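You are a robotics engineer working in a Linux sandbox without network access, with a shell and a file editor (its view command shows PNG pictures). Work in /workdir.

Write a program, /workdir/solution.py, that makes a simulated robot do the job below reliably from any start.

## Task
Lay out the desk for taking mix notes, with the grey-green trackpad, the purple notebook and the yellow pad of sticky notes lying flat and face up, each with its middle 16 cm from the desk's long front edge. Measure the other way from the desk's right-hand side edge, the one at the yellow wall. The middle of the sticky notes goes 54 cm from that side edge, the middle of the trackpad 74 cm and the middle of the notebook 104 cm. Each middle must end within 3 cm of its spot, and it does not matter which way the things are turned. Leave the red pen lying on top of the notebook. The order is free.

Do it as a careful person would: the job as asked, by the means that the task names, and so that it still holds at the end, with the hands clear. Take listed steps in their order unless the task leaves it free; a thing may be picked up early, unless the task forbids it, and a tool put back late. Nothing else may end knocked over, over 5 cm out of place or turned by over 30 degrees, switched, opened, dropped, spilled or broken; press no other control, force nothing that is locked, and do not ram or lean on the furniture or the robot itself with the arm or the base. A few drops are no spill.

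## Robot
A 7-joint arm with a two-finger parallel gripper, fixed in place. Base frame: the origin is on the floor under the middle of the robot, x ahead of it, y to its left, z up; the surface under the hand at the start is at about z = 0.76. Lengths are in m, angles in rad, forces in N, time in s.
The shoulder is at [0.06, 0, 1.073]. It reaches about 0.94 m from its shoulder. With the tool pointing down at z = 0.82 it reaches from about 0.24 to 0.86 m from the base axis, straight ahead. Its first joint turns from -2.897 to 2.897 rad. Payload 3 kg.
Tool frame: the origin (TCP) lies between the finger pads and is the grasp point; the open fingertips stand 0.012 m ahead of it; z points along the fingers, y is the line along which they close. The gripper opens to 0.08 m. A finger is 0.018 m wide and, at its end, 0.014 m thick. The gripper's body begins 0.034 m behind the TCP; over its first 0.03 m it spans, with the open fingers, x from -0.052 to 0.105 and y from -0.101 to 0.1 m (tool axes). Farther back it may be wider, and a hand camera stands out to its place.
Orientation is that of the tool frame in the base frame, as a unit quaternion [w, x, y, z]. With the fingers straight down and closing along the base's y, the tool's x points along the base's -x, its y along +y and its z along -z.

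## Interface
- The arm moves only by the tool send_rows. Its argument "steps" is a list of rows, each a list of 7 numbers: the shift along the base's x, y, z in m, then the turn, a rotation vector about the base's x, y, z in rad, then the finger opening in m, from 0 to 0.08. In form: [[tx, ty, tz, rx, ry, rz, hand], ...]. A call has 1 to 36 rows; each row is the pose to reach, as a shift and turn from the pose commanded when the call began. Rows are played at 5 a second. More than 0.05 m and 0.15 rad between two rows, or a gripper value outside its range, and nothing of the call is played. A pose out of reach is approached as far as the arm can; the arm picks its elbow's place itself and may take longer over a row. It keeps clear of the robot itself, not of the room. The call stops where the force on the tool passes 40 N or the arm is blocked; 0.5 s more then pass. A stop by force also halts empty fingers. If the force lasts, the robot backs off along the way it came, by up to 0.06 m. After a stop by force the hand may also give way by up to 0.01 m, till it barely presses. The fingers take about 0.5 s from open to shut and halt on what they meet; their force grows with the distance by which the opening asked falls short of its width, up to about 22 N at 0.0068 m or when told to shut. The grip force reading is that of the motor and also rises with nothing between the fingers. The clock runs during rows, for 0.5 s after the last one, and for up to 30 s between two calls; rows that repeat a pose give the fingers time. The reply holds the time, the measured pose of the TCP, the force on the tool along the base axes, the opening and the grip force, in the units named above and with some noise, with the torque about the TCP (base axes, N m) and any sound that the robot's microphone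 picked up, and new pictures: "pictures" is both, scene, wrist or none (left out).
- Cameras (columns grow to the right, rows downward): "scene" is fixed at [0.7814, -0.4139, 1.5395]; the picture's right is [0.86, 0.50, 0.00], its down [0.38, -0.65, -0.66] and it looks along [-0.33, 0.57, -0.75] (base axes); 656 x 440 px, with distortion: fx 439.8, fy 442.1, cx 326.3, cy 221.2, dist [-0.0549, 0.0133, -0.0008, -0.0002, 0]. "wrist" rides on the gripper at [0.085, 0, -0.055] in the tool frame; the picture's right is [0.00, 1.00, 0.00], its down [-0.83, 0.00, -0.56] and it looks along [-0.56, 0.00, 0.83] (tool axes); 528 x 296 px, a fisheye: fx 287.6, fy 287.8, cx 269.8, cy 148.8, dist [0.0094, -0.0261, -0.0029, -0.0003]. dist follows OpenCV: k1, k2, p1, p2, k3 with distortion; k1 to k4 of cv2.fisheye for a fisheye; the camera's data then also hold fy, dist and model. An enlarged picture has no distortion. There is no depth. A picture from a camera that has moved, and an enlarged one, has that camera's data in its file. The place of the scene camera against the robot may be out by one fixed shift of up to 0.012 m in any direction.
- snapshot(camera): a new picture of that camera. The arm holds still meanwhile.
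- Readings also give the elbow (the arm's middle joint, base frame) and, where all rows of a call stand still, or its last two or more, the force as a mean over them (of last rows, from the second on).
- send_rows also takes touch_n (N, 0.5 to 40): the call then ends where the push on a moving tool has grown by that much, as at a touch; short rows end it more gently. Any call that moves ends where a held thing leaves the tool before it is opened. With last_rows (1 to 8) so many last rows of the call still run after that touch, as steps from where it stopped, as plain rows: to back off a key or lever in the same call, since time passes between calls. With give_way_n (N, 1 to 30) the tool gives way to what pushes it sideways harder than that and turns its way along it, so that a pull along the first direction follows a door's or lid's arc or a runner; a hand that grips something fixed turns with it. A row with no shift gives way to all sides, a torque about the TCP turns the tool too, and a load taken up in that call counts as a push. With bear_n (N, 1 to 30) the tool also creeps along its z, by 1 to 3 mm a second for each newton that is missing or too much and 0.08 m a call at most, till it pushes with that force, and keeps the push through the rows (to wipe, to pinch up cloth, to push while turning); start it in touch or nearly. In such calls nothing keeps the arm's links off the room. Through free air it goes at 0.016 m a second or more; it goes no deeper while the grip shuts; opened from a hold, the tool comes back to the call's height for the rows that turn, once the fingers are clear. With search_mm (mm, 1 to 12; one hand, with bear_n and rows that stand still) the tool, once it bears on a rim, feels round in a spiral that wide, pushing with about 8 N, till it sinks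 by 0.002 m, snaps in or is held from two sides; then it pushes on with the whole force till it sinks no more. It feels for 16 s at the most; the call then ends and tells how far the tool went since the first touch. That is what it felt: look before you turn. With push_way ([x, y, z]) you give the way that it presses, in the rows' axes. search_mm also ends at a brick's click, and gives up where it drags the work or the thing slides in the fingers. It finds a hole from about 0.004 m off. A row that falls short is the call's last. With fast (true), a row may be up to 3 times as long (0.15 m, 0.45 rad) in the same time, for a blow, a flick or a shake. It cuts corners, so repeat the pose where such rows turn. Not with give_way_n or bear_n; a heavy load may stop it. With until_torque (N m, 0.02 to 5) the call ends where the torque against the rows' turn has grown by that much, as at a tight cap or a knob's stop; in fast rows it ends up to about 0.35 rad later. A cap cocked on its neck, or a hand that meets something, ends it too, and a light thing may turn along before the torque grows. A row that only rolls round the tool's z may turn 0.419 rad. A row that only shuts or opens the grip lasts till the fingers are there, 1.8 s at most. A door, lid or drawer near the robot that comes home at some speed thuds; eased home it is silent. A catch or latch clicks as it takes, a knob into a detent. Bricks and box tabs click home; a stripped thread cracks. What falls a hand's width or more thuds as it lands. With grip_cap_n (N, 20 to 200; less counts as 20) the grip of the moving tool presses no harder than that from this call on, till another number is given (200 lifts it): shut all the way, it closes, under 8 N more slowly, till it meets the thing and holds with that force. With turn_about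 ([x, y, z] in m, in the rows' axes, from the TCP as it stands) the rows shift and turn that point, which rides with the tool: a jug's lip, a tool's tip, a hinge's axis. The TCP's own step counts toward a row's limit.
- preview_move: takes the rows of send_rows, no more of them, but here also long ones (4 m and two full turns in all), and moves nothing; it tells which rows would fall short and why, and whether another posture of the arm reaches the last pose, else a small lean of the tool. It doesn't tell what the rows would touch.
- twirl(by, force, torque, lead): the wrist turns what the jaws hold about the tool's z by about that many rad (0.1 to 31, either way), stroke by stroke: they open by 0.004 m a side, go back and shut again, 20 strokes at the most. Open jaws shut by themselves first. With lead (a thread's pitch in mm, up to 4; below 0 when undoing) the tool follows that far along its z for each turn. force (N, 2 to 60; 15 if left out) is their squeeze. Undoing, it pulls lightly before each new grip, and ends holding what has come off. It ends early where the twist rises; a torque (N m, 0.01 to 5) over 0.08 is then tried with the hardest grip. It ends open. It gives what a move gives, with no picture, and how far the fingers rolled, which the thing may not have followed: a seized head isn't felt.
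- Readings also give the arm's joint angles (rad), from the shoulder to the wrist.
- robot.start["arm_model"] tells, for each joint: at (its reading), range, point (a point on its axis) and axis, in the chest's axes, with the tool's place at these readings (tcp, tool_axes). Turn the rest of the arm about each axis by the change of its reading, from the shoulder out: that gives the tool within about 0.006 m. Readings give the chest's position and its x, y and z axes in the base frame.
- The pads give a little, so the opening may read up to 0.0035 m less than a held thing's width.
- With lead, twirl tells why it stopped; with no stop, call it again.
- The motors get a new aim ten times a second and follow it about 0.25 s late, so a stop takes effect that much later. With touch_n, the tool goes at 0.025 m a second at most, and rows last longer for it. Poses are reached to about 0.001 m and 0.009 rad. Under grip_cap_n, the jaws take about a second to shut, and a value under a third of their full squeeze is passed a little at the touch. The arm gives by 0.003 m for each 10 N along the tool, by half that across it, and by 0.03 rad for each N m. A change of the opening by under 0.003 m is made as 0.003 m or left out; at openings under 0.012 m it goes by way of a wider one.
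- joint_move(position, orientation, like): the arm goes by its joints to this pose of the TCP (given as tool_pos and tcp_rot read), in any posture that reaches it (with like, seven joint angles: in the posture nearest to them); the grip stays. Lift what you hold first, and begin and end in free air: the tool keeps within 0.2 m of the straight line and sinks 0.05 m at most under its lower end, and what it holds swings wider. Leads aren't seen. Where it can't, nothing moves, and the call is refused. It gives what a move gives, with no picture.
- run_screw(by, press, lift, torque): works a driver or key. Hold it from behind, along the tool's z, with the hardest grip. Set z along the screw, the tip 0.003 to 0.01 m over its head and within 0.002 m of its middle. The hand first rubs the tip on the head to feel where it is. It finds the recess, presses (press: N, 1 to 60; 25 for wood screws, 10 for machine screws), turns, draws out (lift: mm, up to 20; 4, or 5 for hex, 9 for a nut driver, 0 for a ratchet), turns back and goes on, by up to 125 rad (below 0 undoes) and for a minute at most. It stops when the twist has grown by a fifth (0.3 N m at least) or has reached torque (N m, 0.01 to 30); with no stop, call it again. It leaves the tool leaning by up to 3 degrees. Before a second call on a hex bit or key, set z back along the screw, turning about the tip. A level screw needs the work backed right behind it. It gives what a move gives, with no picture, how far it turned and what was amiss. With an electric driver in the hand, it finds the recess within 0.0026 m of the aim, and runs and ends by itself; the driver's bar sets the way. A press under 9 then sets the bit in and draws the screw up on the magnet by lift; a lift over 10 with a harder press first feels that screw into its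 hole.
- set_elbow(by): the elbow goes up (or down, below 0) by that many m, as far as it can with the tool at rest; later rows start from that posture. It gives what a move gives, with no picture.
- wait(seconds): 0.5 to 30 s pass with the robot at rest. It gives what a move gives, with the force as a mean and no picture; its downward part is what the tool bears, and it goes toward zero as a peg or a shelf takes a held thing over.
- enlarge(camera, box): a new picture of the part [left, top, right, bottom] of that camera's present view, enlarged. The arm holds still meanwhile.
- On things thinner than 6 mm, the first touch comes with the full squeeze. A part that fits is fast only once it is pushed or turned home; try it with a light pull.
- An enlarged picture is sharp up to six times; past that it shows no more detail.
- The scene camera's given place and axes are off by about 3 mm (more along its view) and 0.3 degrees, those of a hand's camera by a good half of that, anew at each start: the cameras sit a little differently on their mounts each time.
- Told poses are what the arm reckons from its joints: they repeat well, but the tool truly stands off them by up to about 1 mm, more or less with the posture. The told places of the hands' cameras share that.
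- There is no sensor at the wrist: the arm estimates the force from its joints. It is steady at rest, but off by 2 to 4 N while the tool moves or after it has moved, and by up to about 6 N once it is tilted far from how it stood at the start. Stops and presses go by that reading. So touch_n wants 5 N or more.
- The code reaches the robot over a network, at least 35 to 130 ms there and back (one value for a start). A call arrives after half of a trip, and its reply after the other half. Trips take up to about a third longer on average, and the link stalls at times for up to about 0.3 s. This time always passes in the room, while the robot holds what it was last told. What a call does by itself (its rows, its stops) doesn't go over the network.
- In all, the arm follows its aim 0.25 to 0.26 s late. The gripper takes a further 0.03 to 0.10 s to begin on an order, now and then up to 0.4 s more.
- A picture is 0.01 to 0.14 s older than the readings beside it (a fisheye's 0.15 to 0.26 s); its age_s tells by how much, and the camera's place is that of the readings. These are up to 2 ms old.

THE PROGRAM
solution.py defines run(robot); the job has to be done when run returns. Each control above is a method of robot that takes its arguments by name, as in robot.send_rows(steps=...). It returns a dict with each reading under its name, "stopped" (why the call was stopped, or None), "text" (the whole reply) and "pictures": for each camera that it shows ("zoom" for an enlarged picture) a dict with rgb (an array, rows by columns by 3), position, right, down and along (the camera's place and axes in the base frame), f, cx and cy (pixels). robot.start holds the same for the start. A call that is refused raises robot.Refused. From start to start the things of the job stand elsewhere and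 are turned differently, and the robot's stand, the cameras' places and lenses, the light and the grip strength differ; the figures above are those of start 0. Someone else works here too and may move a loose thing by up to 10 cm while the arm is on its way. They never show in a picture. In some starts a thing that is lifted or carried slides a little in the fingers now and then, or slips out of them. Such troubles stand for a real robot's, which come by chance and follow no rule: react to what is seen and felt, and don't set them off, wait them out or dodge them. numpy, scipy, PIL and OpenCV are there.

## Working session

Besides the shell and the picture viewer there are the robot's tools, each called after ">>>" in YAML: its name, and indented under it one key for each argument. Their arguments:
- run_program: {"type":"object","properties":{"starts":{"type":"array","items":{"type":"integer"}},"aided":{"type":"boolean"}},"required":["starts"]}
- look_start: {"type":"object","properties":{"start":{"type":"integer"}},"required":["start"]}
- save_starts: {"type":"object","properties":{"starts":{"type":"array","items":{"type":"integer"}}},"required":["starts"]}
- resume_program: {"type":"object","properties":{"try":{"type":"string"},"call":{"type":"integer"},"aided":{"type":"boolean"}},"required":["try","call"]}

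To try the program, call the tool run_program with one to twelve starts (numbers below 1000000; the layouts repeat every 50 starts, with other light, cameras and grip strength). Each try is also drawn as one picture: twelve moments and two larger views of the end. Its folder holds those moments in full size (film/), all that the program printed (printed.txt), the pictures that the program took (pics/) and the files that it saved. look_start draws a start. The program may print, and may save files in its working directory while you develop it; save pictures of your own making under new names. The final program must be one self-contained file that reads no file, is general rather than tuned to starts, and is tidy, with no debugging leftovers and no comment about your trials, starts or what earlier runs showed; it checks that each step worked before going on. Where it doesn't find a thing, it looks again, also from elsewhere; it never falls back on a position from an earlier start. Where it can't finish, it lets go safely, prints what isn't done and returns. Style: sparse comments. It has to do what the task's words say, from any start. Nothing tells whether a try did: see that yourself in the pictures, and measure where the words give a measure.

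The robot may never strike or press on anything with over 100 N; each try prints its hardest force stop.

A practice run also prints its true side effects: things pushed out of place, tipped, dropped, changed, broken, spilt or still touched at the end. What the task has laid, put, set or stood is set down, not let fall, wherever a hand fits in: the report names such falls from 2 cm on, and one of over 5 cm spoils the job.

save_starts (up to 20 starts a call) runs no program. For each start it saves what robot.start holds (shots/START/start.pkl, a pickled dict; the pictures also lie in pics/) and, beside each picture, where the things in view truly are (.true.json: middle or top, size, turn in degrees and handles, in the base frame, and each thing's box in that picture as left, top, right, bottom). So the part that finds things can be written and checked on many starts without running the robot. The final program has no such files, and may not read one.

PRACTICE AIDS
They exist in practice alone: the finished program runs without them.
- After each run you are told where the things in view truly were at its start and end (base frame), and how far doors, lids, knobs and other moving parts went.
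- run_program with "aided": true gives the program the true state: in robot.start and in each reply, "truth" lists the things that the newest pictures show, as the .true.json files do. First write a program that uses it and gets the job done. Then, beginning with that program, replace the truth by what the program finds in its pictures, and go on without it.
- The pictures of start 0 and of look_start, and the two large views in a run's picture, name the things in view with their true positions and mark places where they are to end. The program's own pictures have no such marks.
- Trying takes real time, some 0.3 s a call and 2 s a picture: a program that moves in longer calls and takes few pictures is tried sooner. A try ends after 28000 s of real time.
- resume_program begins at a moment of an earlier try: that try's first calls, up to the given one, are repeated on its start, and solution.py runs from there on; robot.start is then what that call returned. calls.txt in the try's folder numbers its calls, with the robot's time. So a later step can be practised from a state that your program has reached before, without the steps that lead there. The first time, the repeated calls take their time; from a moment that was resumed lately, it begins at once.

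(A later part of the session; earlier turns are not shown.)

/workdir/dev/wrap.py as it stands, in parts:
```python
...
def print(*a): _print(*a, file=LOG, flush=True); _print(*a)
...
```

```bash
cd /workdir && md5sum solution.py runs/042_start10230/solution.py && python - <<'E'
import numpy as np
R={12358:((.318,.417),-45,(.493,.242),(.28,.456),(.281,.452),(.632,.103)),
23401:((.52,.37),-90,(.521,.118),(.516,.421),(.52,.42),(.519,-.082)),
34512:((.629,-.035),-135,(.46,-.211),(.673,.007),(.67,.007),(.318,-.348)),
45617:((.57,.37),-90,(.57,.126),(.57,.427),(.568,.422),(.569,-.071)),
56723:((.47,.42),-90,(.47,.172),(.47,.477),(.47,.471),(.469,-.027)),
67836:((.594,-.141),-135,(.418,-.317),(.638,-.097),(.636,-.099),(.278,-.455)),
78941:((.47,.37),-90,(.469,.124),(.471,.426),(.47,.421),(.468,-.074)),
89005:((.52,.37),-90,(.524,.122),(.522,.423),(.525,.421),(.519,-.079)),
90149:((.247,.488),-45,(.426,.309),(.21,.523),(.215,.522),(.565,.17)),
10230:((.47,.37),-90,(.471,.123),(.469,.424),(.467,.422),(.47,-.075))}
for s,(d,y,t,n,p,k) in R.items():
    e=-np.array([np.cos(np.radians(y)),np.sin(np.radians(y))]); d=np.array(d); f=lambda a,o:round(1000*np.linalg.norm(np.array(a)-d-o*e))
    print(s,f(t,-.25),f(n,.05),f(k,-.45),round(1000*np.linalg.norm(np.subtract(p,n))))
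E
```

```text
5e14f3fff360fbad0fca98661e5d06ff  solution.py
5e14f3fff360fbad0fca98661e5d06ff  runs/042_start10230/solution.py
12358 3 5 6 4
23401 2 4 2 4
34512 8 11 9 3
45617 6 7 9 5
56723 2 7 3 6
67836 1 12 5 3
78941 4 6 6 5
89005 4 4 1 4
90149 3 2 0 5
10230 3 4 5 3
```

View /workdir/runs/042_start23401/film.png

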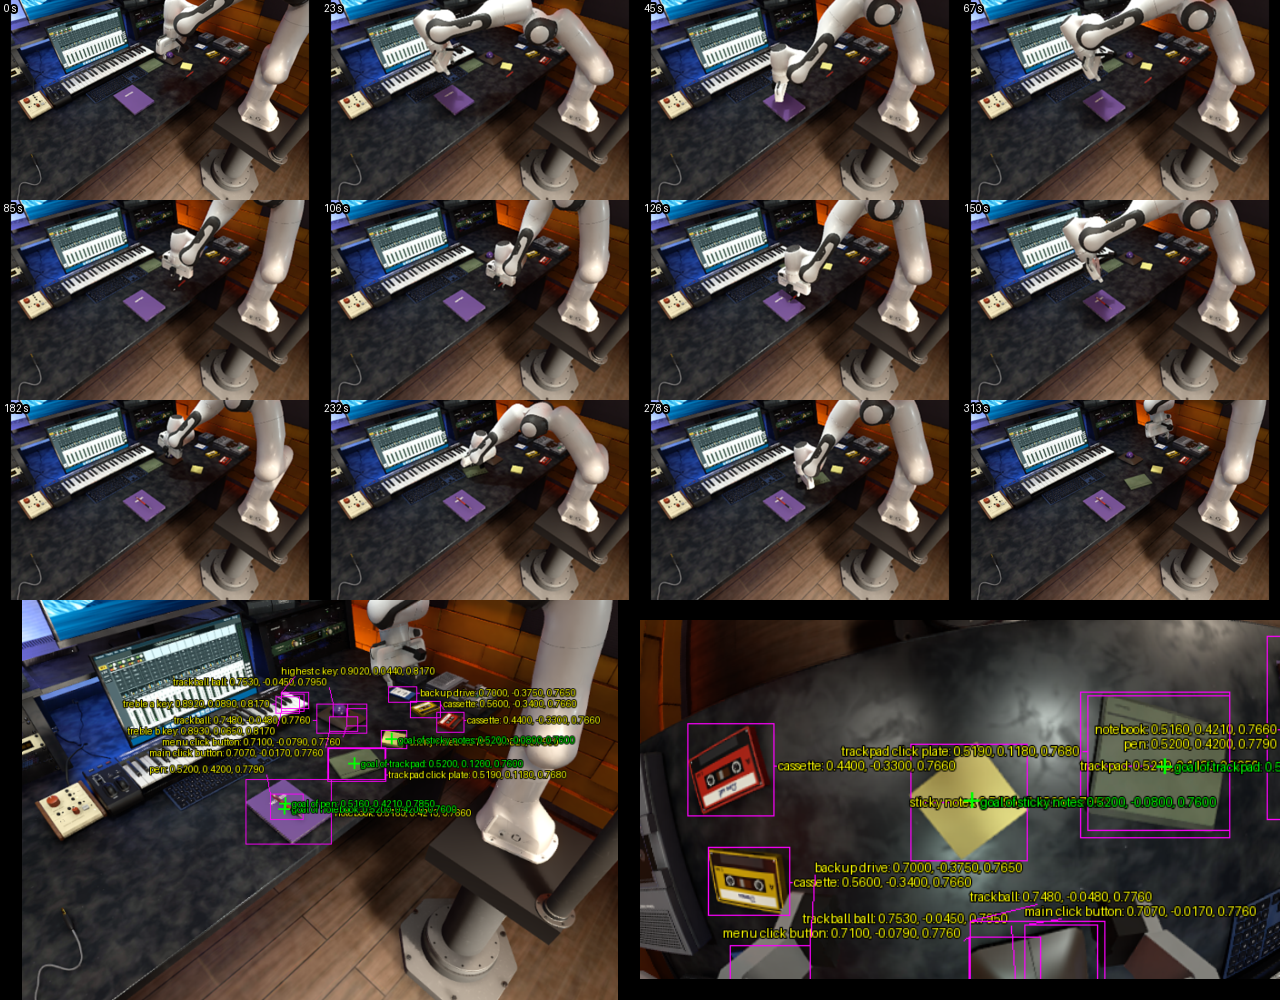

